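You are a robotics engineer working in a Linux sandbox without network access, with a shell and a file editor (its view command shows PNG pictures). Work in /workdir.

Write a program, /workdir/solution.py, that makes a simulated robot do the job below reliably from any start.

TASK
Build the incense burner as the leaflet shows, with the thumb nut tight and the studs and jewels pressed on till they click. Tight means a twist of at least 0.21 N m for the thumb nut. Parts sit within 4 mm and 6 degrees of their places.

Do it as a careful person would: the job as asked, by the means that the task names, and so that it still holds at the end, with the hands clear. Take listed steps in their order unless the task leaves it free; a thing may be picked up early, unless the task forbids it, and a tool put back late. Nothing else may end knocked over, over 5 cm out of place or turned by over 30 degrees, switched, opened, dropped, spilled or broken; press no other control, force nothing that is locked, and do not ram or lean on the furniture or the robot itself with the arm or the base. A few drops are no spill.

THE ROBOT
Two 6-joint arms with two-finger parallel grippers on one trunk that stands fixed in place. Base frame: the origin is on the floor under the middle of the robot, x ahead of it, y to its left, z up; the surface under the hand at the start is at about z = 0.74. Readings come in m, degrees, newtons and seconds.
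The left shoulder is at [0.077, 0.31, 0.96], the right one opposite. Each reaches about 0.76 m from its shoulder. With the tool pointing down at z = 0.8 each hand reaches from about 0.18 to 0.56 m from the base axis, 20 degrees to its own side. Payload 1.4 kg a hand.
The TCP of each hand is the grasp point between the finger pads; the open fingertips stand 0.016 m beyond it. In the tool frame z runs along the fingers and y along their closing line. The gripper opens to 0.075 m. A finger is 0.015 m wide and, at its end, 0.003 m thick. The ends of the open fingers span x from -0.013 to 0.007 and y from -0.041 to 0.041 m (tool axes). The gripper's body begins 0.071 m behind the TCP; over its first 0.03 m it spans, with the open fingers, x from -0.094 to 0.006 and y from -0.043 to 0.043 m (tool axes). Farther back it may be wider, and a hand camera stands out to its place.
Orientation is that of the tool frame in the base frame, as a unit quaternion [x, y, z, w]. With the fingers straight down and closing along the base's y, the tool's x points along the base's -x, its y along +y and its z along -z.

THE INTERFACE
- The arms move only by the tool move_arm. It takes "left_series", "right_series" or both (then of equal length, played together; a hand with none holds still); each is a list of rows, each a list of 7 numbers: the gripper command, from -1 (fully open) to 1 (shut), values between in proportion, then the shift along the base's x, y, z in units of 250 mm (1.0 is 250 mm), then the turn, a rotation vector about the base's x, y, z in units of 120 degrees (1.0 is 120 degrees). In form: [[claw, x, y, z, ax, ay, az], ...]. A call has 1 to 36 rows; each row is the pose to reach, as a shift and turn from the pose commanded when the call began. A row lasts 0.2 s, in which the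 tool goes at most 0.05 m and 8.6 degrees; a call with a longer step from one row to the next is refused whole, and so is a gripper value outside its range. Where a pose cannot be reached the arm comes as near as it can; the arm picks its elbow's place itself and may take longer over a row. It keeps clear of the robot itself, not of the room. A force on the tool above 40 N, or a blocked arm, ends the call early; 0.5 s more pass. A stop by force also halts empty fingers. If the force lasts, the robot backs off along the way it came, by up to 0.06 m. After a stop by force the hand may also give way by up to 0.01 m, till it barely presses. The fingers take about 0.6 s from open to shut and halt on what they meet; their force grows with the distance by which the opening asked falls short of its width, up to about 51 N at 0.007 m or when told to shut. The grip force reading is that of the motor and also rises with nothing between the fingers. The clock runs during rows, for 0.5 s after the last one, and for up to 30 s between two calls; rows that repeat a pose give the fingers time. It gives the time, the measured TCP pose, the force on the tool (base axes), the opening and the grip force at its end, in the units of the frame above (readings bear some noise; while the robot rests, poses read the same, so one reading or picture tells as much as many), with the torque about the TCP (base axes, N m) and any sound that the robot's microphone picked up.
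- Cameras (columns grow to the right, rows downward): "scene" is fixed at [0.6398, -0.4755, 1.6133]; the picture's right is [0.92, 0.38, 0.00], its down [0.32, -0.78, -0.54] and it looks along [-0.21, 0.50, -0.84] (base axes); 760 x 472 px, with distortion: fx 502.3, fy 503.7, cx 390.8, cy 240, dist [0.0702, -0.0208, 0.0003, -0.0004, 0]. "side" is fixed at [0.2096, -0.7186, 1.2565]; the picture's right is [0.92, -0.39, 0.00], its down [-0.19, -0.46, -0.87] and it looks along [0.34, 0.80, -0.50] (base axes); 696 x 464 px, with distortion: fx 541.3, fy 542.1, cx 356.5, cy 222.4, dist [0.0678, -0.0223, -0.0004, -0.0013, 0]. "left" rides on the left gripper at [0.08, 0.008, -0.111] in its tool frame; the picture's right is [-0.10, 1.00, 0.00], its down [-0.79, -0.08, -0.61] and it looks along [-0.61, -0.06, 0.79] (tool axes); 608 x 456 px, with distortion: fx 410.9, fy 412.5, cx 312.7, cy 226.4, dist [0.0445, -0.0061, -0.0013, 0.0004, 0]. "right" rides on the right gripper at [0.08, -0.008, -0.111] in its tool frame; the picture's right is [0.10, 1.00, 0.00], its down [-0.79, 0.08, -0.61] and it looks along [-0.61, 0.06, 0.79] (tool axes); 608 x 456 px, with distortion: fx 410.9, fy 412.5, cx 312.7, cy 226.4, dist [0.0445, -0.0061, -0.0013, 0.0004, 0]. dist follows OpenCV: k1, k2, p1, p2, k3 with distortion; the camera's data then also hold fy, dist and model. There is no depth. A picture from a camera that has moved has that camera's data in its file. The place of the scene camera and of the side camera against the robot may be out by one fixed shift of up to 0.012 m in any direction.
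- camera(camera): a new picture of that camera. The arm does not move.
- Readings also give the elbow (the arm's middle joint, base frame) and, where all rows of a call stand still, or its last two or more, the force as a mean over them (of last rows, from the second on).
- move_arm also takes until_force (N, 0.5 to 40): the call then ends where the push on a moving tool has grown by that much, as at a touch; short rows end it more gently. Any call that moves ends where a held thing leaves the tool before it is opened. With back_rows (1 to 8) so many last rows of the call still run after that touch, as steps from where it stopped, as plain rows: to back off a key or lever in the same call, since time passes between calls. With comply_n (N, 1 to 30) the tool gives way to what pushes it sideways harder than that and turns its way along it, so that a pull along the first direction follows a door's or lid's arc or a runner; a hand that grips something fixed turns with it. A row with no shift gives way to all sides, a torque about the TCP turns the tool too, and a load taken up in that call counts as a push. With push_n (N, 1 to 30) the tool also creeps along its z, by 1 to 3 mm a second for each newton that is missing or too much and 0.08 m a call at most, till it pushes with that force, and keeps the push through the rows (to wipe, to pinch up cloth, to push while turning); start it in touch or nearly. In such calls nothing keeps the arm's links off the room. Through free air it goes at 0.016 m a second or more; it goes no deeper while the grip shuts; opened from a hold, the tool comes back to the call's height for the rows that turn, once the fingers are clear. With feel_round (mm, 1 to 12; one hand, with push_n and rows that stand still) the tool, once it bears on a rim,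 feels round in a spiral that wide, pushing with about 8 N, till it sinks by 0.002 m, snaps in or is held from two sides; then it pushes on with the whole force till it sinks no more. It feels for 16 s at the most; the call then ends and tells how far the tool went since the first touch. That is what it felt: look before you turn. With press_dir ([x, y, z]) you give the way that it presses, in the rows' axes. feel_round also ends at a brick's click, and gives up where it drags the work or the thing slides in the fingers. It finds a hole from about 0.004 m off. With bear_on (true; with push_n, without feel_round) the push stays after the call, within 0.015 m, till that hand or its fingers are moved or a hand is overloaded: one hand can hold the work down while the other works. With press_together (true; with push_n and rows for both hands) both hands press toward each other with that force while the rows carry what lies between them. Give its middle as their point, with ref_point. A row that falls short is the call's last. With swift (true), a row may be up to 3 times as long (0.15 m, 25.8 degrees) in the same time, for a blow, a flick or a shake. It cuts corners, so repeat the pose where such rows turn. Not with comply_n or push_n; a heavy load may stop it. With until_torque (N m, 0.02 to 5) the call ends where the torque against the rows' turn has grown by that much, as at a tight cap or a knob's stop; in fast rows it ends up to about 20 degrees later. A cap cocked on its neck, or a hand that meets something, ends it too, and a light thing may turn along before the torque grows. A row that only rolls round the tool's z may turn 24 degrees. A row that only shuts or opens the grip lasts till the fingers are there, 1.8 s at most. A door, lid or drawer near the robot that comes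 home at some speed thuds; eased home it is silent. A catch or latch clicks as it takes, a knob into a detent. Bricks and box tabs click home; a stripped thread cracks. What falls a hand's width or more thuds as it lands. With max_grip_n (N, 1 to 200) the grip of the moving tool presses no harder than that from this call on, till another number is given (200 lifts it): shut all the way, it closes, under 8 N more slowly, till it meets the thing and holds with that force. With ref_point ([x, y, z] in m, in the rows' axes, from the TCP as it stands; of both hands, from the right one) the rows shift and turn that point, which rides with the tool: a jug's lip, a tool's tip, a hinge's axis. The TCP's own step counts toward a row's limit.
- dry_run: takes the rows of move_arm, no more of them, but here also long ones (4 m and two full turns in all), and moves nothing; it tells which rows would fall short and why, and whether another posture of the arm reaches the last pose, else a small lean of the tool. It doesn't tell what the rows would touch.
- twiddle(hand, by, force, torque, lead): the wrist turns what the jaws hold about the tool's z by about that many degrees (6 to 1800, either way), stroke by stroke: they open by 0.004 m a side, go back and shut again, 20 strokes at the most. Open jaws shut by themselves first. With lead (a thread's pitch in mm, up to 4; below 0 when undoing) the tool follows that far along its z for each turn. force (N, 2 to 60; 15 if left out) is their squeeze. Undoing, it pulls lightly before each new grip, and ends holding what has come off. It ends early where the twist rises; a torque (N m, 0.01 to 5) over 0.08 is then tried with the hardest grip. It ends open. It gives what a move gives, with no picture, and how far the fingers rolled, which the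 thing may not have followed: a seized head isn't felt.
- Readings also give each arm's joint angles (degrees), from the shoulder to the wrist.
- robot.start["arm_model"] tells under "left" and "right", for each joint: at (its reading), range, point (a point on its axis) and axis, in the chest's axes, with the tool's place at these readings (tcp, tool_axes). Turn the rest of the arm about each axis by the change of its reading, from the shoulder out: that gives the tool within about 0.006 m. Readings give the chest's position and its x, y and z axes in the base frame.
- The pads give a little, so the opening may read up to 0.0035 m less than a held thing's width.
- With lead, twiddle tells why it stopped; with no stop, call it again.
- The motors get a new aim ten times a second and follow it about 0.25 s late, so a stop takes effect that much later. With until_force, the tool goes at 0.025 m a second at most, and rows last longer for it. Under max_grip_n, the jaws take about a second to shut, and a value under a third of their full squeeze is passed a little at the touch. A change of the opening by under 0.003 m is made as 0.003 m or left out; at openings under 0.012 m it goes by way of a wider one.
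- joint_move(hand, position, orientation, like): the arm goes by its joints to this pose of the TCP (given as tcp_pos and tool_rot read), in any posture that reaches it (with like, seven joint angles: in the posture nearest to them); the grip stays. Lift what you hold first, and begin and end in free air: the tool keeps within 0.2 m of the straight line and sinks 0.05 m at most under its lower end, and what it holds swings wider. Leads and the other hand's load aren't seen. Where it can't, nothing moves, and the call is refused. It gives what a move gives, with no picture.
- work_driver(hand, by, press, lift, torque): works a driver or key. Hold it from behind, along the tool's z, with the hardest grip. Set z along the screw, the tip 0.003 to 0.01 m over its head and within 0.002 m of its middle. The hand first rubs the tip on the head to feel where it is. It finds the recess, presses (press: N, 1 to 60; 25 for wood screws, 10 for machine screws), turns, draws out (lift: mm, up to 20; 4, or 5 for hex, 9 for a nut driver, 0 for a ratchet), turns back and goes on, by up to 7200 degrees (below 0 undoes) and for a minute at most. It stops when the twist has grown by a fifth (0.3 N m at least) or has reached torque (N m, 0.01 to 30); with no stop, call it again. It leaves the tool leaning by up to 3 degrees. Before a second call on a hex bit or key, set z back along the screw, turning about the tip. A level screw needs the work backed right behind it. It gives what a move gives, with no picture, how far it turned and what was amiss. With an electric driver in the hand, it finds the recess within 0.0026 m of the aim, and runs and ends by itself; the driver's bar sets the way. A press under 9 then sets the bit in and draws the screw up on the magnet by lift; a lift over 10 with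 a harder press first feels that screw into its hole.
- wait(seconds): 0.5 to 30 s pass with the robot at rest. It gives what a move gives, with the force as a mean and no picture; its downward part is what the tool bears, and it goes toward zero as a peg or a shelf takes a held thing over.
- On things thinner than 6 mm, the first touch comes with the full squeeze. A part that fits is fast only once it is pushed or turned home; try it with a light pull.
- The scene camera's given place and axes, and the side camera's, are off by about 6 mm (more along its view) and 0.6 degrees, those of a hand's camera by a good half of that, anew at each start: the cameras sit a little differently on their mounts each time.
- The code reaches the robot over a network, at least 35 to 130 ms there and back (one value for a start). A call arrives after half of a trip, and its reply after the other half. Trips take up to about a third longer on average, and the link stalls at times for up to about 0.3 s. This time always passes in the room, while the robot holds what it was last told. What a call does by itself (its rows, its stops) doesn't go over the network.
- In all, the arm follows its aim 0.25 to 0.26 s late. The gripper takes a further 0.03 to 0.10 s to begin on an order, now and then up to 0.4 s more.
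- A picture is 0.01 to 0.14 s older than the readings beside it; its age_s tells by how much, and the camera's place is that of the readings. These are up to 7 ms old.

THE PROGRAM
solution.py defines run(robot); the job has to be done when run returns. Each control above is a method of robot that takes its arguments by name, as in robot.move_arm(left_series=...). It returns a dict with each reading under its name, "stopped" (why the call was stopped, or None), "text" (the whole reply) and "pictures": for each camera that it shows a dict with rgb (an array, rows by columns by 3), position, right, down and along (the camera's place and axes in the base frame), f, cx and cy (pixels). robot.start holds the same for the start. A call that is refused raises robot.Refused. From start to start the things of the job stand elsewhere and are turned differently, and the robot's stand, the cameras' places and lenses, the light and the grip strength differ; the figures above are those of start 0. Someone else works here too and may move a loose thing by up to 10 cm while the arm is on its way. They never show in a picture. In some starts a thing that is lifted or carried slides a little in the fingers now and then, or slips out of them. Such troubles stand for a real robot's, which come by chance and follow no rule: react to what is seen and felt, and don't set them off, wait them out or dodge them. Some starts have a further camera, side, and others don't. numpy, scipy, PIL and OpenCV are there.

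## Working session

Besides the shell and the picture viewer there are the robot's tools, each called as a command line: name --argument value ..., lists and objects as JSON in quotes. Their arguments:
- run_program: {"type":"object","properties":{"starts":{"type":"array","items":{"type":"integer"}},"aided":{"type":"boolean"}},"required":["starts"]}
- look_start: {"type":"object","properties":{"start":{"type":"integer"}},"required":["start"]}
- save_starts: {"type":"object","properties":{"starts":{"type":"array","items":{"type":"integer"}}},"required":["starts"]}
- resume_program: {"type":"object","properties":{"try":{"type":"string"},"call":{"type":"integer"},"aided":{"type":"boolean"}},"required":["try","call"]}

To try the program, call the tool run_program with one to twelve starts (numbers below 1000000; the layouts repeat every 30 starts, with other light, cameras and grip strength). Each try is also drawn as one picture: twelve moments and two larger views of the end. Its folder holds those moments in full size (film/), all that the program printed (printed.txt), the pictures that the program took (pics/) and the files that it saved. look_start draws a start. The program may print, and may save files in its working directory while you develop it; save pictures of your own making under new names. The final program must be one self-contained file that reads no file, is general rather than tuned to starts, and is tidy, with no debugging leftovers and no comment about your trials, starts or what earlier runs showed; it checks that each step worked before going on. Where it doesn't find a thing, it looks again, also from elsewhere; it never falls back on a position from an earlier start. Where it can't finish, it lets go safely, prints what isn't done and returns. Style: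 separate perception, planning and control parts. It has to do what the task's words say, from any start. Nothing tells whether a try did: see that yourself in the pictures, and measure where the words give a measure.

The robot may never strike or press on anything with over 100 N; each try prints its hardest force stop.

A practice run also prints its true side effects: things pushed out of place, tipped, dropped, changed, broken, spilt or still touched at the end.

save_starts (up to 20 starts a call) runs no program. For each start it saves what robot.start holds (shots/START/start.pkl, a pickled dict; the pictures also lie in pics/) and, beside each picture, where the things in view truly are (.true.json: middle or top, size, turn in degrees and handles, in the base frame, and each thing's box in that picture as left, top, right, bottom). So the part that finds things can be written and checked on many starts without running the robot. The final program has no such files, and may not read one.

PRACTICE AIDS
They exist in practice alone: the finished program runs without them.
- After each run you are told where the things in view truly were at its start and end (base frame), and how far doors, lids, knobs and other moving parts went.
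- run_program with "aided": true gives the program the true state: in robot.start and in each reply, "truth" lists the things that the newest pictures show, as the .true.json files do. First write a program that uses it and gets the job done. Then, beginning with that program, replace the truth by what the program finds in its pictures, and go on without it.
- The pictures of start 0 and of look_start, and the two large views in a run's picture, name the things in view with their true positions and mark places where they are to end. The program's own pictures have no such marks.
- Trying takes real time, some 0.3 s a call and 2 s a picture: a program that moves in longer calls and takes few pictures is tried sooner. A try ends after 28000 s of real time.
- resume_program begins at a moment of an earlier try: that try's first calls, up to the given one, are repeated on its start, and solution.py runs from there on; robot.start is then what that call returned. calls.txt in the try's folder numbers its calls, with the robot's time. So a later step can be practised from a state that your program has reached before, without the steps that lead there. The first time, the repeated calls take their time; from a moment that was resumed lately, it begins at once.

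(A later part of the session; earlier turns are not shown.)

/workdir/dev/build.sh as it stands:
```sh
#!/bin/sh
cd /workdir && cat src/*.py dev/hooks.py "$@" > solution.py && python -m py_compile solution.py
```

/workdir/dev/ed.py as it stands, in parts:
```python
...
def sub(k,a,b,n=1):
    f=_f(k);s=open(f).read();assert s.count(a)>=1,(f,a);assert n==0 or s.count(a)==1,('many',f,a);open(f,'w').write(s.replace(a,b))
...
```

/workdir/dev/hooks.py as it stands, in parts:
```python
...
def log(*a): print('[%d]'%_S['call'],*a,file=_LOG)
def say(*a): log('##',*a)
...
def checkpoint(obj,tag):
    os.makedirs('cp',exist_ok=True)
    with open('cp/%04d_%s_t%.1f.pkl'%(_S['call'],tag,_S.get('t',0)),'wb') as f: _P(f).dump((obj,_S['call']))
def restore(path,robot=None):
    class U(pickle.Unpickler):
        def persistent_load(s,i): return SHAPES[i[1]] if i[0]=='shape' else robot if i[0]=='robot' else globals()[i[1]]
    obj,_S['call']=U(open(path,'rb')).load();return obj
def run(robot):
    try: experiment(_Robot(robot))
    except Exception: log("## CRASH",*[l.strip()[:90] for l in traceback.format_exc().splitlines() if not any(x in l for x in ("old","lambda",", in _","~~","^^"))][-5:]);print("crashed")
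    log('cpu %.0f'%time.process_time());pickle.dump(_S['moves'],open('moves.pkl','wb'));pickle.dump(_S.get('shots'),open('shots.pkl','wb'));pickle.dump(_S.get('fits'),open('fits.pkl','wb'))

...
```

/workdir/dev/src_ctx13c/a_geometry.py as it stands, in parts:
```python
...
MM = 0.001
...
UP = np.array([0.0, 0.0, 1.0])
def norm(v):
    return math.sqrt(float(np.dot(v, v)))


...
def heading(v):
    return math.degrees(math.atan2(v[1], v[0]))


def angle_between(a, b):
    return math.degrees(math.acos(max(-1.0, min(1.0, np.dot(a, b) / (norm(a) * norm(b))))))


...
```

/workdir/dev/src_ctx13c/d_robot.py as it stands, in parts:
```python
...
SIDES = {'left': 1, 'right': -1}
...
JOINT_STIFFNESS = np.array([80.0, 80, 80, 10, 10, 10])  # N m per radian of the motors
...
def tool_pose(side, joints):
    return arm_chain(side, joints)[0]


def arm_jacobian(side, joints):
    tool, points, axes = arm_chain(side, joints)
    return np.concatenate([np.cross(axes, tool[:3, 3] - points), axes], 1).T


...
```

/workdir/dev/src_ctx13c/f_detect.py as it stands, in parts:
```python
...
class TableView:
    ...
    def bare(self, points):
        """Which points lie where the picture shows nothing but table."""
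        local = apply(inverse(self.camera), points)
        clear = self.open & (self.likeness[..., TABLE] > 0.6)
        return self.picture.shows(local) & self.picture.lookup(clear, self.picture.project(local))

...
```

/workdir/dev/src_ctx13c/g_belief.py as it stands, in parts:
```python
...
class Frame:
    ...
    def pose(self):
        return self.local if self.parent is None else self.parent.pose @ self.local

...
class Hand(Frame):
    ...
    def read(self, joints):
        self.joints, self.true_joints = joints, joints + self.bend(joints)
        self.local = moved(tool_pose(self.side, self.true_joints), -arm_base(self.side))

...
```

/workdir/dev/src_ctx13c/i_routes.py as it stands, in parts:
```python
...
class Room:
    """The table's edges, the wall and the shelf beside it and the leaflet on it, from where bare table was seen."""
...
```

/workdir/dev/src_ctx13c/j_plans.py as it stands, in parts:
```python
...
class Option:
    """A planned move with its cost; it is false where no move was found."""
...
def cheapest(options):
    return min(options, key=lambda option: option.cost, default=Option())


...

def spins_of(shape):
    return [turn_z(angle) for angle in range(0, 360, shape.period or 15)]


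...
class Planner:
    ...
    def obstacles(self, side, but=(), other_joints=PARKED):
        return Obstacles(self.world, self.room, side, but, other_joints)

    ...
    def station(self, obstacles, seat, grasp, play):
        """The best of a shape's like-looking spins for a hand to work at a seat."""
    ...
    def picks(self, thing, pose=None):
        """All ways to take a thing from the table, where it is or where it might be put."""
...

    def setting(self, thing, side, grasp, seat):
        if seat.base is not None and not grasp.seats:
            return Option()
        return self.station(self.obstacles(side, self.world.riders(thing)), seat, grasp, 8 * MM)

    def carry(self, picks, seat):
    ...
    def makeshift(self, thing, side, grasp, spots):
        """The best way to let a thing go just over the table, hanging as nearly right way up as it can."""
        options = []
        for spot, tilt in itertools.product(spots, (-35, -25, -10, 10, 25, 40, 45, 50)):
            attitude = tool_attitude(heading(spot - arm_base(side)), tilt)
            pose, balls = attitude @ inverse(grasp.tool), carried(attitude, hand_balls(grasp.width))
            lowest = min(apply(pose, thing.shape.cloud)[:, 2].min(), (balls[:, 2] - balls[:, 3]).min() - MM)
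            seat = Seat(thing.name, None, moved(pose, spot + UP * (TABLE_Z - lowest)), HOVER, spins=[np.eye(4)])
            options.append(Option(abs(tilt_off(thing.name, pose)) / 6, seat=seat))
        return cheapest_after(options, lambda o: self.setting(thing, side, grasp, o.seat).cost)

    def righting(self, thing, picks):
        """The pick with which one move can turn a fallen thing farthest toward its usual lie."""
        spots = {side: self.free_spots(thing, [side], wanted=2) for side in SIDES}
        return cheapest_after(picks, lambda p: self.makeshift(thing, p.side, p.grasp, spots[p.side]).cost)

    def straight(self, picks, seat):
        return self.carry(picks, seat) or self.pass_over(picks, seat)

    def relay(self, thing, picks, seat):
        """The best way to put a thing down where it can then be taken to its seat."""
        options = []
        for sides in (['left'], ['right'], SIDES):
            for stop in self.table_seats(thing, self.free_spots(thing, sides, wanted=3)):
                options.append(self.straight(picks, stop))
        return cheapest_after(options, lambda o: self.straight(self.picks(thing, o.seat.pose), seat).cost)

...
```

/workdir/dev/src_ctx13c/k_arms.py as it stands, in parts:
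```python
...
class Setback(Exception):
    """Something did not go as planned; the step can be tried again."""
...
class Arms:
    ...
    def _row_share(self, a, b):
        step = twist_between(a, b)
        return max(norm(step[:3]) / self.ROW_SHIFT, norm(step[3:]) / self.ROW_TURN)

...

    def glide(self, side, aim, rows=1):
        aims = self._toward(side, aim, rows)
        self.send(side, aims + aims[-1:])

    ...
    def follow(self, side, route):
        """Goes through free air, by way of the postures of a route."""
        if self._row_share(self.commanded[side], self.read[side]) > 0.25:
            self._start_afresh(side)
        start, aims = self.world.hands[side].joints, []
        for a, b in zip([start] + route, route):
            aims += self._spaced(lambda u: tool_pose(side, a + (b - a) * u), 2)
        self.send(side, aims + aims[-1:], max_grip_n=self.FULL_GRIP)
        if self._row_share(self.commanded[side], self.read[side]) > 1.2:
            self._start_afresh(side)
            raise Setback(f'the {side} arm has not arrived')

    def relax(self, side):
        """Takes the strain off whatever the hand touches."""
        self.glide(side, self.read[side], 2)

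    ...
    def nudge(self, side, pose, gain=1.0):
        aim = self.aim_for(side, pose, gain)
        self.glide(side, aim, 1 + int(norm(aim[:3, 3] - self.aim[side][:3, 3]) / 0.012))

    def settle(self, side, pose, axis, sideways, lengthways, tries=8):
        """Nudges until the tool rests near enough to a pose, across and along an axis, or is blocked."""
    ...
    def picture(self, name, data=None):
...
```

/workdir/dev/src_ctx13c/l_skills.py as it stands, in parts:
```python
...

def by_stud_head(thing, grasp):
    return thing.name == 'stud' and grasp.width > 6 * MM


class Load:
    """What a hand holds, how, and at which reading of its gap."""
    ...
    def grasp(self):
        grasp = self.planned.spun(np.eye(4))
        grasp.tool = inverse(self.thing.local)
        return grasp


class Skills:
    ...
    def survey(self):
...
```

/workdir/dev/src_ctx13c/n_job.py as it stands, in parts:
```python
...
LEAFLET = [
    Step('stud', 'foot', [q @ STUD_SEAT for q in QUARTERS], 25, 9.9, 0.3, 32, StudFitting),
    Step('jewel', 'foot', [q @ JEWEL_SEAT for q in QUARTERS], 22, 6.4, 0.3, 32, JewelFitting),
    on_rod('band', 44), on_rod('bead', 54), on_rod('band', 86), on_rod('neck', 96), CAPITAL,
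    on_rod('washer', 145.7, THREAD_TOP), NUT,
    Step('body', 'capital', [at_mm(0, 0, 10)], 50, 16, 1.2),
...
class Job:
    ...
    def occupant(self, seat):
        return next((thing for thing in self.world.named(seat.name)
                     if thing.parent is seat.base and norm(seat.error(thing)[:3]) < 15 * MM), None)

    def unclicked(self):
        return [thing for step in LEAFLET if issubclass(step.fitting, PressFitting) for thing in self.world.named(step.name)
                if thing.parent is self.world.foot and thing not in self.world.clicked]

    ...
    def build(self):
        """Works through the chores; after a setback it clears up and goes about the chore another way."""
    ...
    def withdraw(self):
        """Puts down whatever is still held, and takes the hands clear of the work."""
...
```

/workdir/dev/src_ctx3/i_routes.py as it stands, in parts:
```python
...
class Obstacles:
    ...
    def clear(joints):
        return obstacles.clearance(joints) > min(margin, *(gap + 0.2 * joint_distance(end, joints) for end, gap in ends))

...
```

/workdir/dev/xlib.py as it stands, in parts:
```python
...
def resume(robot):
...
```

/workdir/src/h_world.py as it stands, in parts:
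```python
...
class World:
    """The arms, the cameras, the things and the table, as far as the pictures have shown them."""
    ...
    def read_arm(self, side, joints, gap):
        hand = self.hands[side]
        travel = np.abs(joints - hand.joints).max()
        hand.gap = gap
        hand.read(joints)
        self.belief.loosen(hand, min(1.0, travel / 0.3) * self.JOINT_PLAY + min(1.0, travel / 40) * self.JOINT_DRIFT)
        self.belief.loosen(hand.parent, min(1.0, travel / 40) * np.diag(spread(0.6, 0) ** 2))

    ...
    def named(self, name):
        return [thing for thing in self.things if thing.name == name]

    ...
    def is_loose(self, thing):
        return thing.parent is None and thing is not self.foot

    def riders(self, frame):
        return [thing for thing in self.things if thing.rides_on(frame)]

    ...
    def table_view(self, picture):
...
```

```bash
cd /workdir; cat > dev/t56.py <<'E'
import glob,re
n=0
for f in sorted(glob.glob('runs/0[2-9]*/log.txt')):
    if int(f[5:8])<30: continue
    L=[l for l in open(f).read().splitlines() if '##' in l];n+=1
    for i,l in enumerate(L):
        if 'left the tool' in l or 'not come along' in l:
            print(f.split('/')[1],L[i-1].split('##')[1][:44],'|',re.findall(r'row \d+',l),'|',' ; '.join(x.split('##')[1][1:22] for x in L[i+1:i+5]),'| END',L[-1].split('##')[1][:9])
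print(n)
E
python dev/t56.py | cut -c1-210; cat src/f_detect.py; sed -n 1,44p src/c_parts.py
```

```text
030_start170  move nut right cost 1.4 tilt 25 [ 610. -137 | ['row 6'] | search nut ; move nut left cost 8. ; SETBACK the nut lies  ; move nut right cost 7 | END  GAVE UP
030_start172  move band left cost 1.4 tilt -20 [400. 358. | ['row 5'] | move band left cost 1 ; fit band left cost 0. ; DONE band [ 0.3 -0.8  ; move bead left cost 0 | END  ALL DONE
033_start174  pass cost 4.7 [ 312.   84. 1032.] | ['row 11'] | move stud right cost  ; pass cost 4.7 [517.   ; fit stud left cost 1. ; DONE stud [-0.1 -0.1  | END  ALL DONE
033_start174  move neck left cost 0.3 tilt 5 [506. 416. 7 | ['row 5'] | search neck ; move neck left cost 0 ; fit neck left cost 0. ; DONE neck [ 0.7 -0.3  | END  ALL DONE
033_start176  move jewel left cost 3.4 tilt 0 [284. -93.  | ['row 11'] | search jewel ; move jewel left cost  ; move jewel left cost  ; SETBACK the jewel lie | END  GAVE UP
034_start180  move nut left cost 1.6 tilt 0 [398. 195. 74 | ['row 5'] | search nut ; move nut left cost 1. ; fit nut left cost 1.8 ; DONE nut [-1.   0.4   | END  ALL DONE
034_start185  fit stud left cost 0.5 tilt 37 [-17.  28. 1 | ['row 4'] | SETBACK the stud has  ; move stud right cost  ; pass cost 4.5 [417. 1 ; fit stud left cost 0. | END  ALL DONE
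035_start195  fit capital left cost 0.2 tilt 20 [-41.  23 | ['row 7'] | search capital ; move capital left cos ; fit capital left cost ; DONE capital [ 1.4 -0 | END  ALL DONE
036_start202  move lid left cost 1.0 tilt 20 [405. 402. 7 | ['row 5'] | search lid ; move lid left cost 0. ; fit lid left cost 1.7 ; SETBACK the lid does  | END  ALL DONE
036_start203  fit capital left cost 0.1 tilt 10 [-36.  30 | ['row 5'] | search capital ; move capital left cos ; fit capital left cost ; DONE capital [ 0.7  2 | END  ALL DONE
036_start208  fit band left cost 1.0 tilt -20 [-56.  42.  | ['row 11'] | move band left cost 3 ; lay band left [432. 1 ; move band left cost 1 ; fit band left cost 1. | END  ALL DONE
036_start211  move lid right cost 0.4 tilt 25 [ 476. -182 | ['row 5'] | search lid ; move lid right cost 0 ; fit lid right cost 0. ; DONE lid [-0.4 -1.    | END  ALL DONE
037_start201  move nut left cost 0.3 tilt 0 [401. 204. 74 | ['row 5'] | search nut ; move nut left cost 0. ; fit nut left cost 0.3 ; SETBACK the nut does  | END  ALL DONE
040_start201  fit capital left cost 0.2 tilt 15 [-41.  25 | ['row 6'] | search capital ; move capital left cos ; fit capital left cost ; DONE capital [-1.2 -1 | END  ALL DONE
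040_start202  fit band left cost 0.2 tilt 5 [-44.  37.  8 | ['row 5'] | search band ; move band left cost 0 ; fit band left cost 0. ; DONE band [-0.  -1.   | END  GAVE UP
040_start214  move nut left cost 0.8 tilt 0 [427. 281. 74 | ['row 5'] | search nut ; move nut left cost 1. ; SETBACK the nut is no ; search nut | END  ALL DONE
040_start221  refit Lifting grate [-1.6  2.2 -0.  -0.7 -0 | ['row 6'] | search grate ; move lid right cost 0 ; fit lid right cost 0. ; DONE lid [ 0.4 -0.3 - | END  ALL DONE
043_start202  pass cost 3.5 [318. 127. 875.] | ['row 10'] | move stud right cost  ; pass cost 3.4 [303. 1 ; SETBACK the left arm  ; pass cost 2.9 [305. 1 | END  ALL DONE
043_start225  move foot right cost 0.8 tilt 30 [510. -31. | ['row 7'] | move foot right cost  ; lay foot right [380.  ; move stud left cost 5 ; pass cost 4.2 [ 315.  | END  ALL DONE
046_start245  pass cost 3.5 [302. 128. 879.] | ['row 6'] | search stud ; move stud right cost  ; pass cost 6.7 [ 468.  ; lay stud left [450. - | END  ALL DONE
046_start248  move stud right cost 6.9 tilt 25 [ 416. -38 | ['row 5'] | search stud ; SETBACK no further st ; search stud ; SETBACK no further st | END  GAVE UP
046_start251  lay stud left [363. 158. 767.] lie 145 | ['row 12'] | search stud ; SETBACK no further st ; move foot right cost  ; lay foot right [370.  | END  ALL DONE
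046_start252  move band right cost 0.9 tilt 15 [ 476. -18 | ['row 5'] | search band ; move band right cost  ; fit band right cost 0 ; DONE band [-0.2 -0.5  | END  ALL DONE
046_start253  fit lid right cost 0.0 tilt 20 [45. 19. 75. | ['row 5'] | search lid ; move lid right cost 1 ; fit lid right cost 0. ; DONE lid [-0.6  0.4 - | END  ALL DONE
046_start255  move foot left cost 0.4 tilt 15 [376.  46.  | ['row 7'] | move foot left cost 0 ; lay foot left [376.   ; move jewel left cost  ; lay jewel left [416.  | END  ALL DONE
046_start255  fit nut left cost 0.8 tilt -1 [-32.  35.  7 | ['row 5'] | search nut ; move nut left cost 1. ; SETBACK the nut lies  ; move nut left cost 6. | END  ALL DONE
051_start258  pass cost 4.7 [ 498. -153.  941.] | ['row 7'] | move stud right cost  ; lay stud right [ 380. ; SETBACK the stud is n ; search stud | END  GAVE UP
051_start262  move neck left cost 0.2 tilt -10 [315.  48. | ['row 5'] | search neck ; move neck left cost 0 ; lay neck left [399. 1 ; move foot right cost  | END  ALL DONE
051_start266  fit grate right cost 0.3 tilt 22 [47. 32. 6 | ['row 5'] | search grate ; move grate right cost ; fit grate right cost  ; DONE grate [ 0.4  0.1 | END  ALL DONE
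054_start270  move nut left cost 1.7 tilt 0 [403. 196. 74 | ['row 5'] | search nut ; move nut left cost 2. ; fit nut left cost 2.0 ; DONE nut [-0.9 -0.1   | END  ALL DONE
054_start271  move liner right cost 0.9 tilt 55 [ 741. -4 | ['row 5'] | search liner ; move liner right cost ; lay liner right [340. ; move liner left cost  | END  ALL DONE
054_start272  move foot left cost 0.7 tilt 25 [495.  21.  | ['row 6'] | move foot left cost 1 ; lay foot left [370.   ; move stud left cost 4 ; pass cost 4.3 [ 302.  | END  ALL DONE
054_start272  move stud left cost 5.2 tilt 20 [677.  38.  | ['row 5'] | move stud right cost  ; pass cost 5.3 [502.   ; fit stud left cost 0. ; DONE stud [ 0.3  0.2  | END  ALL DONE
054_start274  fit stud left cost 0.3 tilt 19 [-44.  32. 1 | ['row 11'] | search stud ; move stud left cost 1 ; SETBACK the stud is n ; move stud right cost  | END  GAVE UP
054_start274  fit nut left cost 0.8 tilt -1 [-26.  32.  7 | ['row 9'] | search nut ; SETBACK no further nu ; search nut ; SETBACK no further nu | END  GAVE UP
054_start308  move foot left cost 0.2 tilt 15 [482.  87.  | ['row 6'] | move foot left cost 0 ; lay foot left [380. 1 ; move stud left cost 6 ; SETBACK the stud is n | END  SETBACK 
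119
# =============================================================================
# Perception: finding parts on the table
# =============================================================================

WORK_AREA = np.array([[0.14, -0.64], [0.84, 0.78]])

# Where each material lies in (log red/green, log blue/green), counted from the table's colour.
MATERIAL_CHROMA = {
    TABLE: [(-0.2, 0.06), (0.03, 0.03), (0.02, -0.05), (-0.2, -0.15)],
    BRASS: [(0.12, -0.36), (0.22, -1.6), (1.0, -1.6), (0.52, -0.62), (0.3, -0.42)],
    WOOD: [(0.36, -0.1), (0.58, -0.12), (0.8, -0.5), (0.68, -0.48), (0.5, -0.24)],
    CREAM: [(0.24, -0.16), (0.33, -0.16), (0.5, -0.48), (0.38, -0.46), (0.2, -0.27)],
    RED: [(0.75, 0.1), (2.4, 0.4), (2.4, -0.6), (0.95, -0.45)],
    GREY: [(0.14, 0.03), (0.3, 0.03), (0.3, -0.07), (0.14, -0.05)],
}

# How a part may lie: the angle of its axis from the vertical; the later ones only after a fall.
USUAL_TILTS = {'stud': (145, 90)}
FALLEN_TILTS = {'stud': (63,), 'jewel': (90, 128, 180), 'band': (90,), 'bead': (45, 90), 'neck': (45, 180),
                'capital': (40, 139, 180), 'nut': (40, 90, 180), 'body': (83.7, 180), 'liner': (62, 180),
                'grate': (127, 180), 'lid': (58, 119)}


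def tilt_off(name, pose):
    """By how many degrees a part is tilted more than in its commonest lie."""
    return angle_between(pose[:3, 2], UP) - USUAL_TILTS.get(name, (0,))[0]


def _likeness_table():
    layers = []
    for corners in MATERIAL_CHROMA.values():
        outside = np.ones((300, 300), np.uint8)
        cv2.fillPoly(outside, [np.round((np.array(corners) + [0.5, 2.0]) * 100).astype(np.int32)], 0)
        layers.append(np.exp(-0.5 * (cv2.distanceTransform(outside, cv2.DIST_L2, 5) / 4.5) ** 2))
    return np.stack(layers, -1)


LIKENESS = _likeness_table()


def resting(shape, tilt, yaw):
    """The pose of a part that lies on the table with its middle over the origin."""
    pose = turn_z(yaw) @ turn_y(tilt)
    middle = apply(pose, shape.centre)
    return moved(pose, [-middle[0], -middle[1], TABLE_Z - apply(pose, np.concatenate(shape.hulls))[:, 2].min()])


def is_tilted(pose):
    return abs(pose[2, 2]) < 0.98


def lying_spread(shape, pose, shift_mm, turn_deg):
    """Covariance of a part that lies on the table; the spin of an upright round part does not count."""
    spins = shape.period or is_tilted(pose)
    return np.diag(spread([shift_mm, shift_mm, 0.2], [0.15, 0.15, turn_deg if spins else 0.1]) ** 2)


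class TableView:
    """What a picture shows of the table top, in terms of materials."""

    DIRECTIONS = np.array([[math.cos(a), math.sin(a)] for a in np.arange(12) * math.pi / 6])

    def __init__(self, picture, camera, blocked):
        self.picture, self.camera = picture, camera
        self.pixels = np.stack(np.meshgrid(np.arange(picture.width), np.arange(picture.height)), -1)
        self.rays = cv2.resize(picture.rays(self.pixels[::4, ::4] + 1.5), (picture.width, picture.height))
        ground = self.ground(self.rays)
        self.open = picture.shows(apply(inverse(camera), ground)) & ~blocked
        self.within = ((ground[..., :2] > WORK_AREA[0]) & (ground[..., :2] < WORK_AREA[1])).all(-1)
        logs = np.log(picture.rgb + 6)
        chroma = logs[..., ::2] - logs[..., 1:2]
        sample = chroma[self.open & self.within & (chroma[..., 0] < -0.07) & (np.abs(chroma[..., 1]) < 0.2)][::7]
        table = np.zeros(2)
        if len(sample) > 100:
            table = np.median(sample[sample[:, 0] < np.percentile(sample[:, 0], 15) + 0.08], 0)
        cells = np.clip((chroma - table + [0.505, 2.005]) * 100, 0, 299).astype(int)
        self.likeness = LIKENESS[cells[..., 1], cells[..., 0]]
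        glare = 0.8 * (picture.rgb[..., 0] > 240)
        for material in (BRASS, CREAM, GREY):
            self.likeness[..., material] = np.maximum(self.likeness[..., material], glare)
        red, brass = self.likeness[..., RED], self.likeness[..., BRASS]
        self.gem = np.maximum(red, brass * cv2.dilate(red, np.ones((15, 15), np.uint8)))

    def ground(self, rays, level=TABLE_Z):
        sight = rays @ self.camera[:3, :3].T
        return self.camera[:3, 3] + sight * (level - self.camera[2, 3]) / np.minimum(sight[..., 2:], -0.02)

    def to_pixels(self, points):
        return self.picture.project(apply(inverse(self.camera), points))

    def material(self, shape, tilt):
        return self.gem if shape.name == 'jewel' and tilt < 45 else self.likeness[..., shape.solids[0].colour]

    def colour_scores(self, material, clouds):
        """For each placed cloud: is it filled with the material, and is there bare table round it?"""
        pixels = self.to_pixels(clouds)
        hull = np.take_along_axis(pixels, (pixels @ self.DIRECTIONS.T).argmax(1)[..., None], 1)
        middle = (hull.max(1, keepdims=True) + hull.min(1, keepdims=True)) / 2
        border = np.concatenate([hull, (hull + np.roll(hull, 1, 1)) / 2], 1) - middle
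        rings = ((material, np.concatenate([0.82 * border, 0.55 * border], 1)),
                 (self.likeness[..., TABLE], 1.12 * border + 2.5 * unit(border)))
        score = 1.0
        for image, offsets in rings:
            valid = self.picture.lookup(self.open, middle + offsets)
            total = (self.picture.lookup(image, middle + offsets) * valid).sum(1)
            score = score * total / np.maximum(valid.sum(1), 0.65 * valid.shape[1])
        return score

    def colour_score(self, shape, pose):
        material = self.material(shape, angle_between(pose[:3, 2], UP))
        return float(self.colour_scores(material, apply(pose, shape.bulk)[None])[0])

    def places(self, shape, rest, rays):
        """The shifts that bring a resting part's bulk onto each ray."""
        cloud = apply(rest, shape.bulk)
        middle = (cloud.min(0) + cloud.max(0)) / 2
        return self.ground(rays, middle[2]) - middle

    def proposals(self, shape, tilt, wanted):
        """Pairs of a resting pose and a ray on which the colours suggest a part of this shape."""
        material = self.material(shape, tilt)
        seeds = self.pixels[self.open & self.within & (cv2.blur(material, (9, 9)) > 0.15)]
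        rays = self.picture.lookup(self.rays, seeds)
        cells = np.round(self.ground(rays)[:, :2] / (min(shape.radius, 0.05) / 5)) @ [1, 4096]
        rays = rays[np.unique(cells, return_index=True)[1]]
        span = shape.period if tilt in (0, 180) else 360
        yaws = np.arange(0, span or 1, 90 if shape.size < 0.02 else 15)
        found = []
        for yaw in yaws if len(rays) else ():
            rest = resting(shape, tilt, yaw)
            places = self.places(shape, rest, rays)
            scores = self.colour_scores(material, places[:, None] + apply(rest, shape.bulk))
            found += [(scores[i], rest, rays[i], places[i]) for i in np.flatnonzero(scores > 0.3)]
        kept = []
        for entry in sorted(found, key=lambda e: -e[0]):
            if len(kept) < wanted and all(norm(entry[3] - other[3]) > shape.radius for other in kept):
                kept.append(entry)
        return [entry[1:3] for entry in kept]

    def silhouette(self, shape, pose, corner, size):
        mask = np.zeros(size, np.uint8)
        for hull in shape.hulls:
            corners = np.round((self.to_pixels(apply(pose, hull)) - corner) * 16).astype(np.int32)
            cv2.fillConvexPoly(mask, cv2.convexHull(corners), 1, cv2.LINE_4, 4)
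        return mask

    def likely_lies(self, shape, tilts, ray):
        """The distinct resting poses, each with its rating and its ray, whose silhouettes best fill a patch of colour."""
        pixel, distance = self.picture.project(ray), norm(self.ground(ray) - self.camera[:3, 3])
        half = int(1.7 * self.picture.focal[0] * shape.size / distance) + 2
        slack, width = half // 3, 2 * half + 1
        patch = np.stack(np.meshgrid(*[np.arange(-half - slack, half + slack + 1)] * 2), -1) + pixel.round()
        likeness = self.picture.lookup(self.likeness, patch) * self.picture.lookup(self.open, patch)[..., None]
        stands_out = likeness[..., [solid.colour for solid in shape.solids]].max(-1) - likeness[..., TABLE]
        found, kept = [], []
        for rest in (resting(shape, tilt, yaw) for tilt in tilts if tilt % 180 for yaw in range(0, 360, 15)):
            mask = self.silhouette(shape, moved(rest, self.places(shape, rest, ray)), pixel - half, (width, width))
            sums = cv2.matchTemplate(stands_out.astype(np.float32), mask.astype(np.float32), cv2.TM_CCORR)
            _, filled, _, place = cv2.minMaxLoc(sums)
            found.append((filled, rest, self.picture.rays(pixel.round() + place - slack)))
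        found.sort(key=lambda entry: -entry[0])
        for filled, rest, through in found:
            if filled > 0.9 * found[0][0] and all(angle_between(rest[:3, 2], other[1][:3, 2]) > 30 for other in kept):
                kept.append((filled / found[0][0], rest, through))
        return kept[:4]

    def score(self, shape, fit):
        """How well a fit agrees with both the edges and the colours."""
        return 0.0 if fit is None else fit.merit * math.sqrt(self.colour_score(shape, self.camera @ fit.pose))

    def bare(self, points):
        """Which points lie where the picture shows nothing but table."""
        local = apply(inverse(self.camera), points)
        clear = self.open & (self.likeness[..., TABLE] > 0.6)
        return self.picture.shows(local) & self.picture.lookup(clear, self.picture.project(local))

    def cover(self, shape, pose):
        """Takes a part that has been recognised out of the search."""
        self.open &= cv2.dilate(self.silhouette(shape, pose, 0, self.open.shape), np.ones((5, 5), np.uint8)) == 0


STUD_SEAT = at_mm(58, 58, 19.7)
JEWEL_SEAT = at_mm(33.4, 0, 30.7) @ turn_y(37)
WINDOW = at_mm(38, 0, 50) @ turn_y(96.3)


def body_rim(inset):
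    corners = [(43.5, inset - 43.5, 99.7), (43.5, -33, 99.7), (42.4, -22, 89.6)]
    line = np.array(corners + [(x, -y, z) for x, y, z in corners[::-1]]) - [inset, 0, 0]
    return line * MM, UP


SHAPES = {shape.name: shape for shape in [
    Shape('foot', [Solid('square', WOOD, [(0, 0), (72, 0), (72, 7), (70, 7), (70, 19.7), (47.7, 19.7), (16, 44), (0, 44)]),
                   rod('square', GREY, 5.9, 44, 143.5), rod('round', GREY, 2.9, 143.5, 164),
                   rod('round', BRASS, 2.2, 0, 5.7, pose=JEWEL_SEAT, fourfold=True)],
          [(circle(2.6, STUD_SEAT), UP)], period=90, coloured=(-1, 40 * MM)),
    Shape('stud', [Solid('round', BRASS, [(0, -9.85), (1.2, -9.85), (2.17, -8.85), (2.17, 0), (0, 0)], crisp=False),
                   Solid('round', BRASS, [(0, 0), (6.9, 0), (6.9, 7.5), (0.3, 11.8), (0, 11.8)])]),
    Shape('jewel', [rod('round', BRASS, 8, 0, 8),
                    Solid('round', RED, [(0, 8), (7.1, 8), (3.9, 12), (0, 12)], crisp=False)]),
    Shape('band', [bored(BRASS, 9, [(14, 0), (18.8, 1.3), (18.8, 8.7), (14, 10)])]),
    Shape('bead', [bored(CREAM, 8.9, [(11.3, 0), (17.5, 3.3), (21.7, 8), (23.8, 12.5), (23.8, 19.5), (21.7, 24),
                                      (17.5, 28.7), (11.3, 32)], 0.4)]),
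    Shape('neck', [bored(WOOD, 8.9, [(13, 0), (13, 8), (27.7, 14.7), (27.7, 24)])]),
    Shape('capital', [Solid('square', WOOD, [(6.5, 0), (41.7, 0), (42, 10), (23.4, 10), (23.5, 26), (6.5, 26)])],
          period=90),
    Shape('washer', [bored(GREY, 3.4, [(12.9, 0), (12.9, 6)])], coloured=(5 * MM, 1)),
    Shape('nut', [Solid('round', GREY, [(3.2, 0), (8.9, 0), (8.9, 6.2), (14.4, 6.2), (14.4, 14.6), (3.2, 14.6)])],
          coloured=(14 * MM, 1)),
    Shape('body', [Solid('square', CREAM, [(24.6, 0), (32.3, 0), (42.4, 89.6), (34.7, 89.6)]),
                   rod('square', CREAM, 3, 89.6, 99, pose=at_mm(39.5, 37, 0), stretch=2, fourfold=True, outlined=False)],
          [body_rim(0), body_rim(7.7), (circle(10.8, WINDOW), WINDOW[:3, 2])], period=90, edges_below=88 * MM),
    Shape('liner', [Solid('square', BRASS, [(0, 0), (25.4, 0), (29.2, 36), (28.2, 36), (24.6, 1.5), (0, 1.5)]),
                    rod('square', BRASS, 7.4, 35, 36, pose=at_mm(36.6, 0, 0), stretch=7.8, fourfold=True)], period=90),
    Shape('grate', [rod('round', GREY, 21, 0, 1.5), rod('round', GREY, 4, 1.5, 9, outlined=False),
                    rod('round', GREY, 6.3, 9, 21)]),
    Shape('lid', [Solid('square', BRASS, [(0, 0), (25.5, 0), (25.5, 6.1), (30.5, 6.1), (30.5, 8.9), (7.9, 30), (0, 30)]),
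                  Solid('round', BRASS, [(0, 30), (5, 30), (5, 35.7), (8.7, 36.6), (8.7, 47), (0.5, 52.8), (0, 52.8)])],
          period=90),
    Shape('strip', [rod('square', CREAM, 15, 0, 12, stretch=65)], period=180),
]}
COUNTS = {name: {'stud': 4, 'jewel': 4, 'band': 2}.get(name, 1) for name in SHAPES}
```

```bash
cd /workdir; cp -r src dev/src_ctx14a; cat dev/ed.py; cat > /tmp/e1.py <<'E'
from ed import *
sub('k','''    def glide(self, side, aim, rows=1):
''','''    def _is_held_back(self, side, slack=0.0):
        """Whether the hand is that far off its command and the motors strain accordingly, other than under a load."""
        jacobian = arm_jacobian(side, self.world.hands[side].joints)
        wrench = np.concatenate([self.reply[f'{side}_force'], self.reply[f'{side}_wrist_torque']])
        strain = jacobian[:3] @ (jacobian.T @ wrench / JOINT_STIFFNESS)
        lag = (self.read[side] - self.commanded[side])[:3, 3]
        return norm(lag) > slack and strain @ lag > 0.4 * lag @ lag and strain[2] > -0.6 * norm(strain)

    def _give_way_if_blocked(self, side, slack):
        if self._is_held_back(side, slack):
            self.relax(side)
            raise Setback(f'the {side} arm is blocked')

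    def glide(self, side, aim, rows=1):
''')
sub('k','''        """Goes through free air, by way of the postures of a route."""
        if self._row_share(self.commanded[side], self.read[side]) > 0.25:
''','''        """Goes through free air, by way of the postures of a route, making up for the sag under a load."""
        if self._row_share(self.commanded[side], self.read[side]) > 0.25 and not self._is_held_back(side):
''')
sub('k','''max_grip_n=self.FULL_GRIP)
''','''max_grip_n=self.FULL_GRIP)
        self._give_way_if_blocked(side, 18 * MM)
''')
sub('k','''/ 0.012))
''','''/ 0.012))
        self._give_way_if_blocked(side, 60 * MM)
''')
sub('l','''def by_stud_head(thing, grasp):
    return thing.name == 'stud' and grasp.width > 6 * MM


''','')
sub('j','''def spins_of(shape):''','''def by_stud_head(thing, grasp):
    return thing.name == 'stud' and grasp.width > 6 * MM


def spins_of(shape):''')
sub('j','''    def setting(self, thing, side, grasp, seat):
        if seat.base is not None and not grasp.seats:
            return Option()
        return self.station(self.obstacles(side, self.world.riders(thing)), seat, grasp, 8 * MM)
''','''    def release(self, thing, side, grasp, seat):
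        return self.station(self.obstacles(side, self.world.riders(thing)), seat, grasp, 8 * MM)

    def setting(self, thing, side, grasp, seat):
        """A stud is laid on the table by its pin; let go by its head, it does not stay as it was put."""
        suits = not by_stud_head(thing, grasp) if seat.base is None else grasp.seats
        return self.release(thing, side, grasp, seat) if suits else Option()
''')
sub('j','''lambda o: self.setting(thing, side, grasp, o.seat).cost)''','''lambda o: self.release(thing, side, grasp, o.seat).cost)''')
E
PYTHONPATH=dev python /tmp/e1.py; cat > dev/t57.py <<'E'
import glob,sys,os,time
PS=[sorted(glob.glob(os.path.abspath(a)))[0] for a in sys.argv[1:]];os.chdir('/tmp/mock/r')
for f in sorted(glob.glob('/workdir/src/*.py'))+['/workdir/dev/hooks.py']: exec(compile(open(f).read(),f,'exec'))
np.set_printoptions(precision=0,suppress=True)
def show(o): return f'{o.cost:.1f} {o.side} w{o.grasp.width/MM:.0f} seat {getattr(o,"seat",None) and o.seat.pose[:3,3]/MM}' if o else 'none'
for p in PS:
    job=restore(p)[0];w=job.world;P=job.planner;print(p[14:],P.unrest)
    seats=[s for s in LEAFLET[0].seats(w) if job.occupant(s) is None]
    for t in w.named('stud'):
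        if not w.is_loose(t): continue
        t0=time.time();picks=job.picks(t);st=cheapest(P.straight(picks,s) for s in seats)
        print(' ',t.middle/MM,'tilt',round(angle_between(t.pose[:3,2],UP)),'dir',round(heading(t.pose[:3,2])),'pick',show(cheapest(picks)),'| straight',show(st),end='')
        if st.cost>12: print('| relay',show(P.relay(t,picks,seats[0])),'| right',show(P.righting(t,picks)),round(time.time()-t0),end='')
        print()
E
ls runs/054_start272/cp runs/051_start258/cp runs/046_start248/cp | grep stud | tr '\n' ' '; python dev/t57.py 'runs/054_start278/cp/0221*' 'runs/054_start278/cp/0321*'
```

```text
import glob
def _f(k): return glob.glob(f'/workdir/src/{k}*')[0] if len(k)<3 else '/workdir/'+k
def sub(k,a,b,n=1):
    f=_f(k);s=open(f).read();assert s.count(a)>=1,(f,a);assert n==0 or s.count(a)==1,('many',f,a);open(f,'w').write(s.replace(a,b))
def span(k,a,b,new):
    f=_f(k);s=open(f).read();i=s.index(a);j=s.index(b,i+1) if b else len(s);open(f,'w').write(s[:i]+new+s[j:])
0037_stud_t75.7.pkl 0135_stud_t205.2.pkl 0201_stud_t306.1.pkl 0205_stud_t324.0.pkl 0228_stud_t364.0.pkl 0258_stud_t405.6.pkl 0273_stud_t424.4.pkl 0378_stud_t645.4.pkl 0483_stud_t876.3.pkl 0579_stud_t1088.2.pkl 0631_stud_t1192.7.pkl 0632_stud_t1196.7.pkl 0037_stud_t72.8.pkl 0104_stud_t150.4.pkl 0155_stud_t230.7.pkl 0160_stud_t242.3.pkl 0178_stud_t269.8.pkl 0208_stud_t308.4.pkl 0210_stud_t312.9.pkl 0241_stud_t359.5.pkl 0295_stud_t432.6.pkl 0313_stud_t468.7.pkl 0335_stud_t494.9.pkl 0393_stud_t578.4.pkl 0468_stud_t720.3.pkl 0545_stud_t873.1.pkl 0576_stud_t932.4.pkl 0586_stud_t952.6.pkl 0605_stud_t974.9.pkl 0607_stud_t978.7.pkl 0609_stud_t982.6.pkl 0611_stud_t986.2.pkl 0613_stud_t990.0.pkl 0617_stud_t997.2.pkl 0621_stud_t1007.7.pkl 0626_stud_t1018.0.pkl 0634_stud_t1030.5.pkl 0037_stud_t87.7.pkl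 0123_stud_t209.2.pkl 0205_stud_t335.6.pkl 0259_stud_t421.3.pkl 0272_stud_t438.0.pkl 0329_stud_t527.0.pkl 0331_stud_t531.2.pkl 0358_stud_t574.3.pkl 054_start278/cp/0221_stud_t371.1.pkl 0.0
  [ 353. -163.  746.] tilt 90 dir -95 pick 7.6 left w14 seat None | straight none| relay 24.9 left w14 seat [279. -20. 750.] | right 11.7 left w14 seat None 6
  [212.  24. 749.] tilt 145 dir -3 pick 3.2 left w14 seat None | straight none| relay 21.1 right w14 seat [419. -60. 750.] | right 6.9 right w14 seat None 14
054_start278/cp/0321_stud_t534.0.pkl 0.0
  [ 352. -163.  746.] tilt 90 dir -95 pick 5.1 right w14 seat None | straight none| relay 24.1 left w14 seat [279. -20. 750.] | right 9.7 right w14 seat None 7
```

```bash
cd /workdir; grep -n "shots" dev/hooks.py | cut -c1-260; cat dev/resurvey.py | head -40; ls runs/054_start278/pics | wc -l; grep -c camera runs/054_start278/calls.txt
```

```text
68:    p=old(s,*a,**k);p.call=_S['call'];_S.setdefault('shots',{})[p.call]={h:(v.joints,v.gap) for h,v in s.world.hands.items()};return p
102:    log('cpu %.0f'%time.process_time());pickle.dump(_S['moves'],open('moves.pkl','wb'));pickle.dump(_S.get('shots'),open('shots.pkl','wb'));pickle.dump(_S.get('fits'),open('fits.pkl','wb'))
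# offline replay of the survey: resurvey.py SRCDIR RUNGLOB...
import glob,sys,os,json,pickle,time,types
for f in sorted(glob.glob(sys.argv[1]+'/*.py')): exec(compile(open(f).read(),f,'exec'))
def data(f):
    d=json.load(open(f[:-4]+'.json'));d['rgb']=cv2.imread(f)[...,::-1].copy();return d
for run in [r for a in sys.argv[2:] for r in sorted(glob.glob(a))]:
    shots=pickle.load(open(run+'/shots.pkl','rb'));calls=list(shots)[1:]
    fs=sorted(glob.glob(run+'/pics/*.png'),key=lambda f:int(os.path.basename(f).split('_')[0]))
    first={os.path.basename(f)[4:-4]:data(f) for f in fs if os.path.basename(f).startswith('000')};fs=fs[len(first):]
    w=World();s=Skills.__new__(Skills);s.world=w;a=s.arms=Arms.__new__(Arms);a.world=w;a.gap_asked={};a.read={}
    def book(c):
        for h in SIDES: w.read_arm(h,*shots[c][h]);a.read[h]=tool_pose(h,shots[c][h][0])
    def camera(camera):
        book(calls.pop(0));f=fs.pop(0);assert camera in f;return {'pictures':{camera:data(f)}}
    book(0);a.robot=types.SimpleNamespace(start={'pictures':first},camera=camera);a.follow=a.set_gap=lambda *x:None
    s.planner=Planner(w,Room(w));s.survey()
    print(run[5:],' | '.join('%d %d t%.0f h%.0f e%.0f'%(*(t.middle[:2]/MM),angle_between(t.pose[:3,2],UP),heading(t.pose[:3,2]),t.evidence) for t in sorted(w.named('stud'),key=lambda t:t.middle[1])),len(w.things),flush=True)
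900
446
```

```bash
cd /workdir; cat > dev/t58.py <<'E'
import glob,sys,os,json,pickle,time,types
RUN=os.path.abspath(sys.argv[1]);lo,hi=int(sys.argv[2]),int(sys.argv[3]);os.chdir('/tmp/mock/r')
for f in sorted(glob.glob('/workdir/src/*.py'))+['/workdir/dev/hooks.py']: exec(compile(open(f).read(),f,'exec'))
def data(f):
    d=json.load(open(f[:-4]+'.json'));d['rgb']=cv2.imread(f)[...,::-1].copy();return d
job=restore(glob.glob(RUN+'/cp/%04d*'%lo)[0])[0];w=job.world;a=job.skills.arms
shots=pickle.load(open(RUN+'/shots.pkl','rb'));calls=list(shots)[1:]
fs=[f for f in sorted(glob.glob(RUN+'/pics/*.png'),key=lambda f:int(os.path.basename(f).split('_')[0])) if not os.path.basename(f).startswith('000')]
known=w.seen_bare>0
for c,f in zip(calls,fs):
    if not lo<c<=hi: continue
    name=f.split('_')[-1][:-4]
    for h in SIDES: w.read_arm(h,*shots[c][h]);a.read[h]=tool_pose(h,shots[c][h][0])
    p=a.picture(name,data(f));v=w.table_view(p);bare=v.bare(w.cells)
    logs=np.log(p.rgb+6);ch=logs[...,::2]-logs[...,1:2];n=(v.open&v.within&(ch[...,0]<-0.07)&(np.abs(ch[...,1])<0.2)).sum()
    sh=(bare&known).sum()/max(bare.sum(),1)
    if sh<0.93: print(c,name,bare.sum(),round(sh,2),'table px',n)
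E
python dev/t58.py runs/054_start278 557 755; python - <<'E'
import re
s=open('/workdir/dev/resurvey.py').read()
s=s.replace("def data(f):","""_old=World.map_table
def _mt(w,p):
    b=w.table_view(p).bare(w.cells);SH.append(round((b&(w.seen_bare>0)).sum()/max(b.sum(),1),2));w.seen_bare+=b
World.map_table=_mt;World.detect=lambda w,p:None;Skills.search=lambda *a:1/0;SH=[]
def data(f):""").replace("s.survey()","\n    try: s.survey()\n    except ZeroDivisionError: print(run[5:],np.array(SH[1:]));SH.clear();continue").replace("Room(w));\n","Room(w))\n")
open('/workdir/dev/t59.py','w').write(s)
E
python dev/t59.py src 'runs/054_*'
```

```text
634 right 422 0.11 table px 0
721 left 25 0.28 table px 0
054_start269 [0.41 0.73 0.97 0.94 0.99 1.   0.97 0.92 0.96 0.88 0.91 0.83 0.97 0.93]
054_start270 [0.86 0.72 0.95 0.9  0.9  0.98 0.99 0.71 0.97 0.92 0.92 0.88 0.99 0.99]
054_start271 [0.88 0.9  0.97 0.87 0.95 1.   1.   0.88 0.92 0.94 0.99 0.94 0.95 0.98]
054_start272 [0.79 0.77 0.91 0.87 0.91 1.   0.99 0.8  0.94 0.92 0.94 0.93 0.99 0.99]
054_start273 [0.33 0.68 0.9  0.89 0.86 0.96 0.93 0.68 0.95 0.96 0.97 0.94 0.99 0.99]
054_start274 [0.64 0.85 0.95 0.96 0.98 0.98 0.98 0.64 0.97 0.98 0.96 0.95 1.   1.  ]
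054_start275 [0.81 0.76 0.97 0.85 0.94 0.99 0.97 0.69 0.99 0.98 0.94 0.92 0.99 0.99]
054_start276 [0.93 0.86 0.98 0.91 0.91 1.   0.98 0.9  0.89 0.99 0.93 0.98 1.   0.99]
054_start278 [0.66 0.77 0.91 0.79 0.91 0.94 0.96 0.7  0.96 0.9  0.74 0.92 0.94 0.96]
054_start287 [0.77 0.76 0.94 0.95 0.94 0.97 0.99 0.94 0.96 0.95 0.65 1.   1.   1.  ]
054_start288 [0.79 0.83 0.98 0.97 1.   1.   0.99 0.85 0.98 0.86 0.9  0.8  0.97 0.99]
054_start308 [0.63 0.62 0.89 0.81 0.93 0.88 0.93 0.75 0.92 0.9  0.76 0.9  0.92 0.96]
```

```bash
cd /workdir; cat > /tmp/e2.py <<'E'
from ed import *
sub('f','''        table = np.zeros(2)
''','''        table = USUAL_TABLE_CHROMA
''')
sub('f','''# Where each material lies in (log red/green, log blue/green), counted from the table's colour.
''','''# Where each material lies in (log red/green, log blue/green), counted from the table's colour.
USUAL_TABLE_CHROMA = np.array([-0.22, 0.0])
''')
E
PYTHONPATH=dev python /tmp/e2.py; python dev/t58.py runs/054_start278 557 755; cat dev/x8.py; sh dev/build.sh dev/xlib.py dev/x8.py; python dev/t57.py 'runs/054_start272/cp/0331*' 'runs/046_start248/cp/0201*' 'runs/051_start258/cp/0178*'; timeout 300 python dev/mock.py 'runs/054_start278/cp/0221*' | cut -c1-150 | head -30
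```

```text
634 right 0 0.0 table px 0
721 left 0 0.0 table px 0
def experiment(robot):
    if robot.start['t']>1: job=resume(robot)[0]
    else: job=Job(robot);job.skills.survey()
    try: job.build();say('ALL DONE');print('built',[t.name for t in job.unclicked()])
    except Setback as e: say('GAVE UP');print('gave up',e)
    job.withdraw();checkpoint((job,),'end')
054_start272/cp/0331_stud_t531.2.pkl 0.1
  [658.  47. 746.] tilt 90 dir 0 pick 4.0 left w14 seat None | straight none| relay 26.5 right w14 seat [ 319. -140.  750.] | right 4.0 left w14 seat None 6
046_start248/cp/0201_stud_t306.1.pkl 0.0
  [ 357. -159.  746.] tilt 90 dir -98 pick 6.5 left w14 seat None | straight none| relay 24.8 left w14 seat [279. -20. 750.] | right 10.6 left w14 seat None 8
  [218.  29. 746.] tilt 90 dir -49 pick 1.5 left w14 seat None | straight none| relay 17.3 right w14 seat [419. 460. 750.] | right 12.2 left w14 seat None 10
051_start258/cp/0178_stud_t269.8.pkl 1.0
  [ 569. -422.  746.] tilt 90 dir 114 pick 3.6 right w14 seat None | straight none| relay none | right 5.5 right w14 seat None 1
  [ 688. -251.  749.] tilt 145 dir -44 pick none | straight none| relay none | right none 1
054_start278 ok calls 653 cpu 57 moves 21 {}
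```

```bash
cd /workdir; cat > dev/x9.py <<'E'
def experiment(robot):
    LEAFLET[:]=LEAFLET[:1];Job.MOVES_PER_CHORE=16
    if robot.start['t']>1: job=resume(robot)[0]
    else: job=Job(robot);job.skills.survey()
    try: job.build();say('ALL DONE');print('studs only: done',[t.name for t in job.unclicked()])
    except Setback as e: say('GAVE UP');print('gave up',e)
    job.withdraw();checkpoint((job,),'end')
E
sh dev/build.sh dev/xlib.py dev/x9.py
```

```text
(no output)
```

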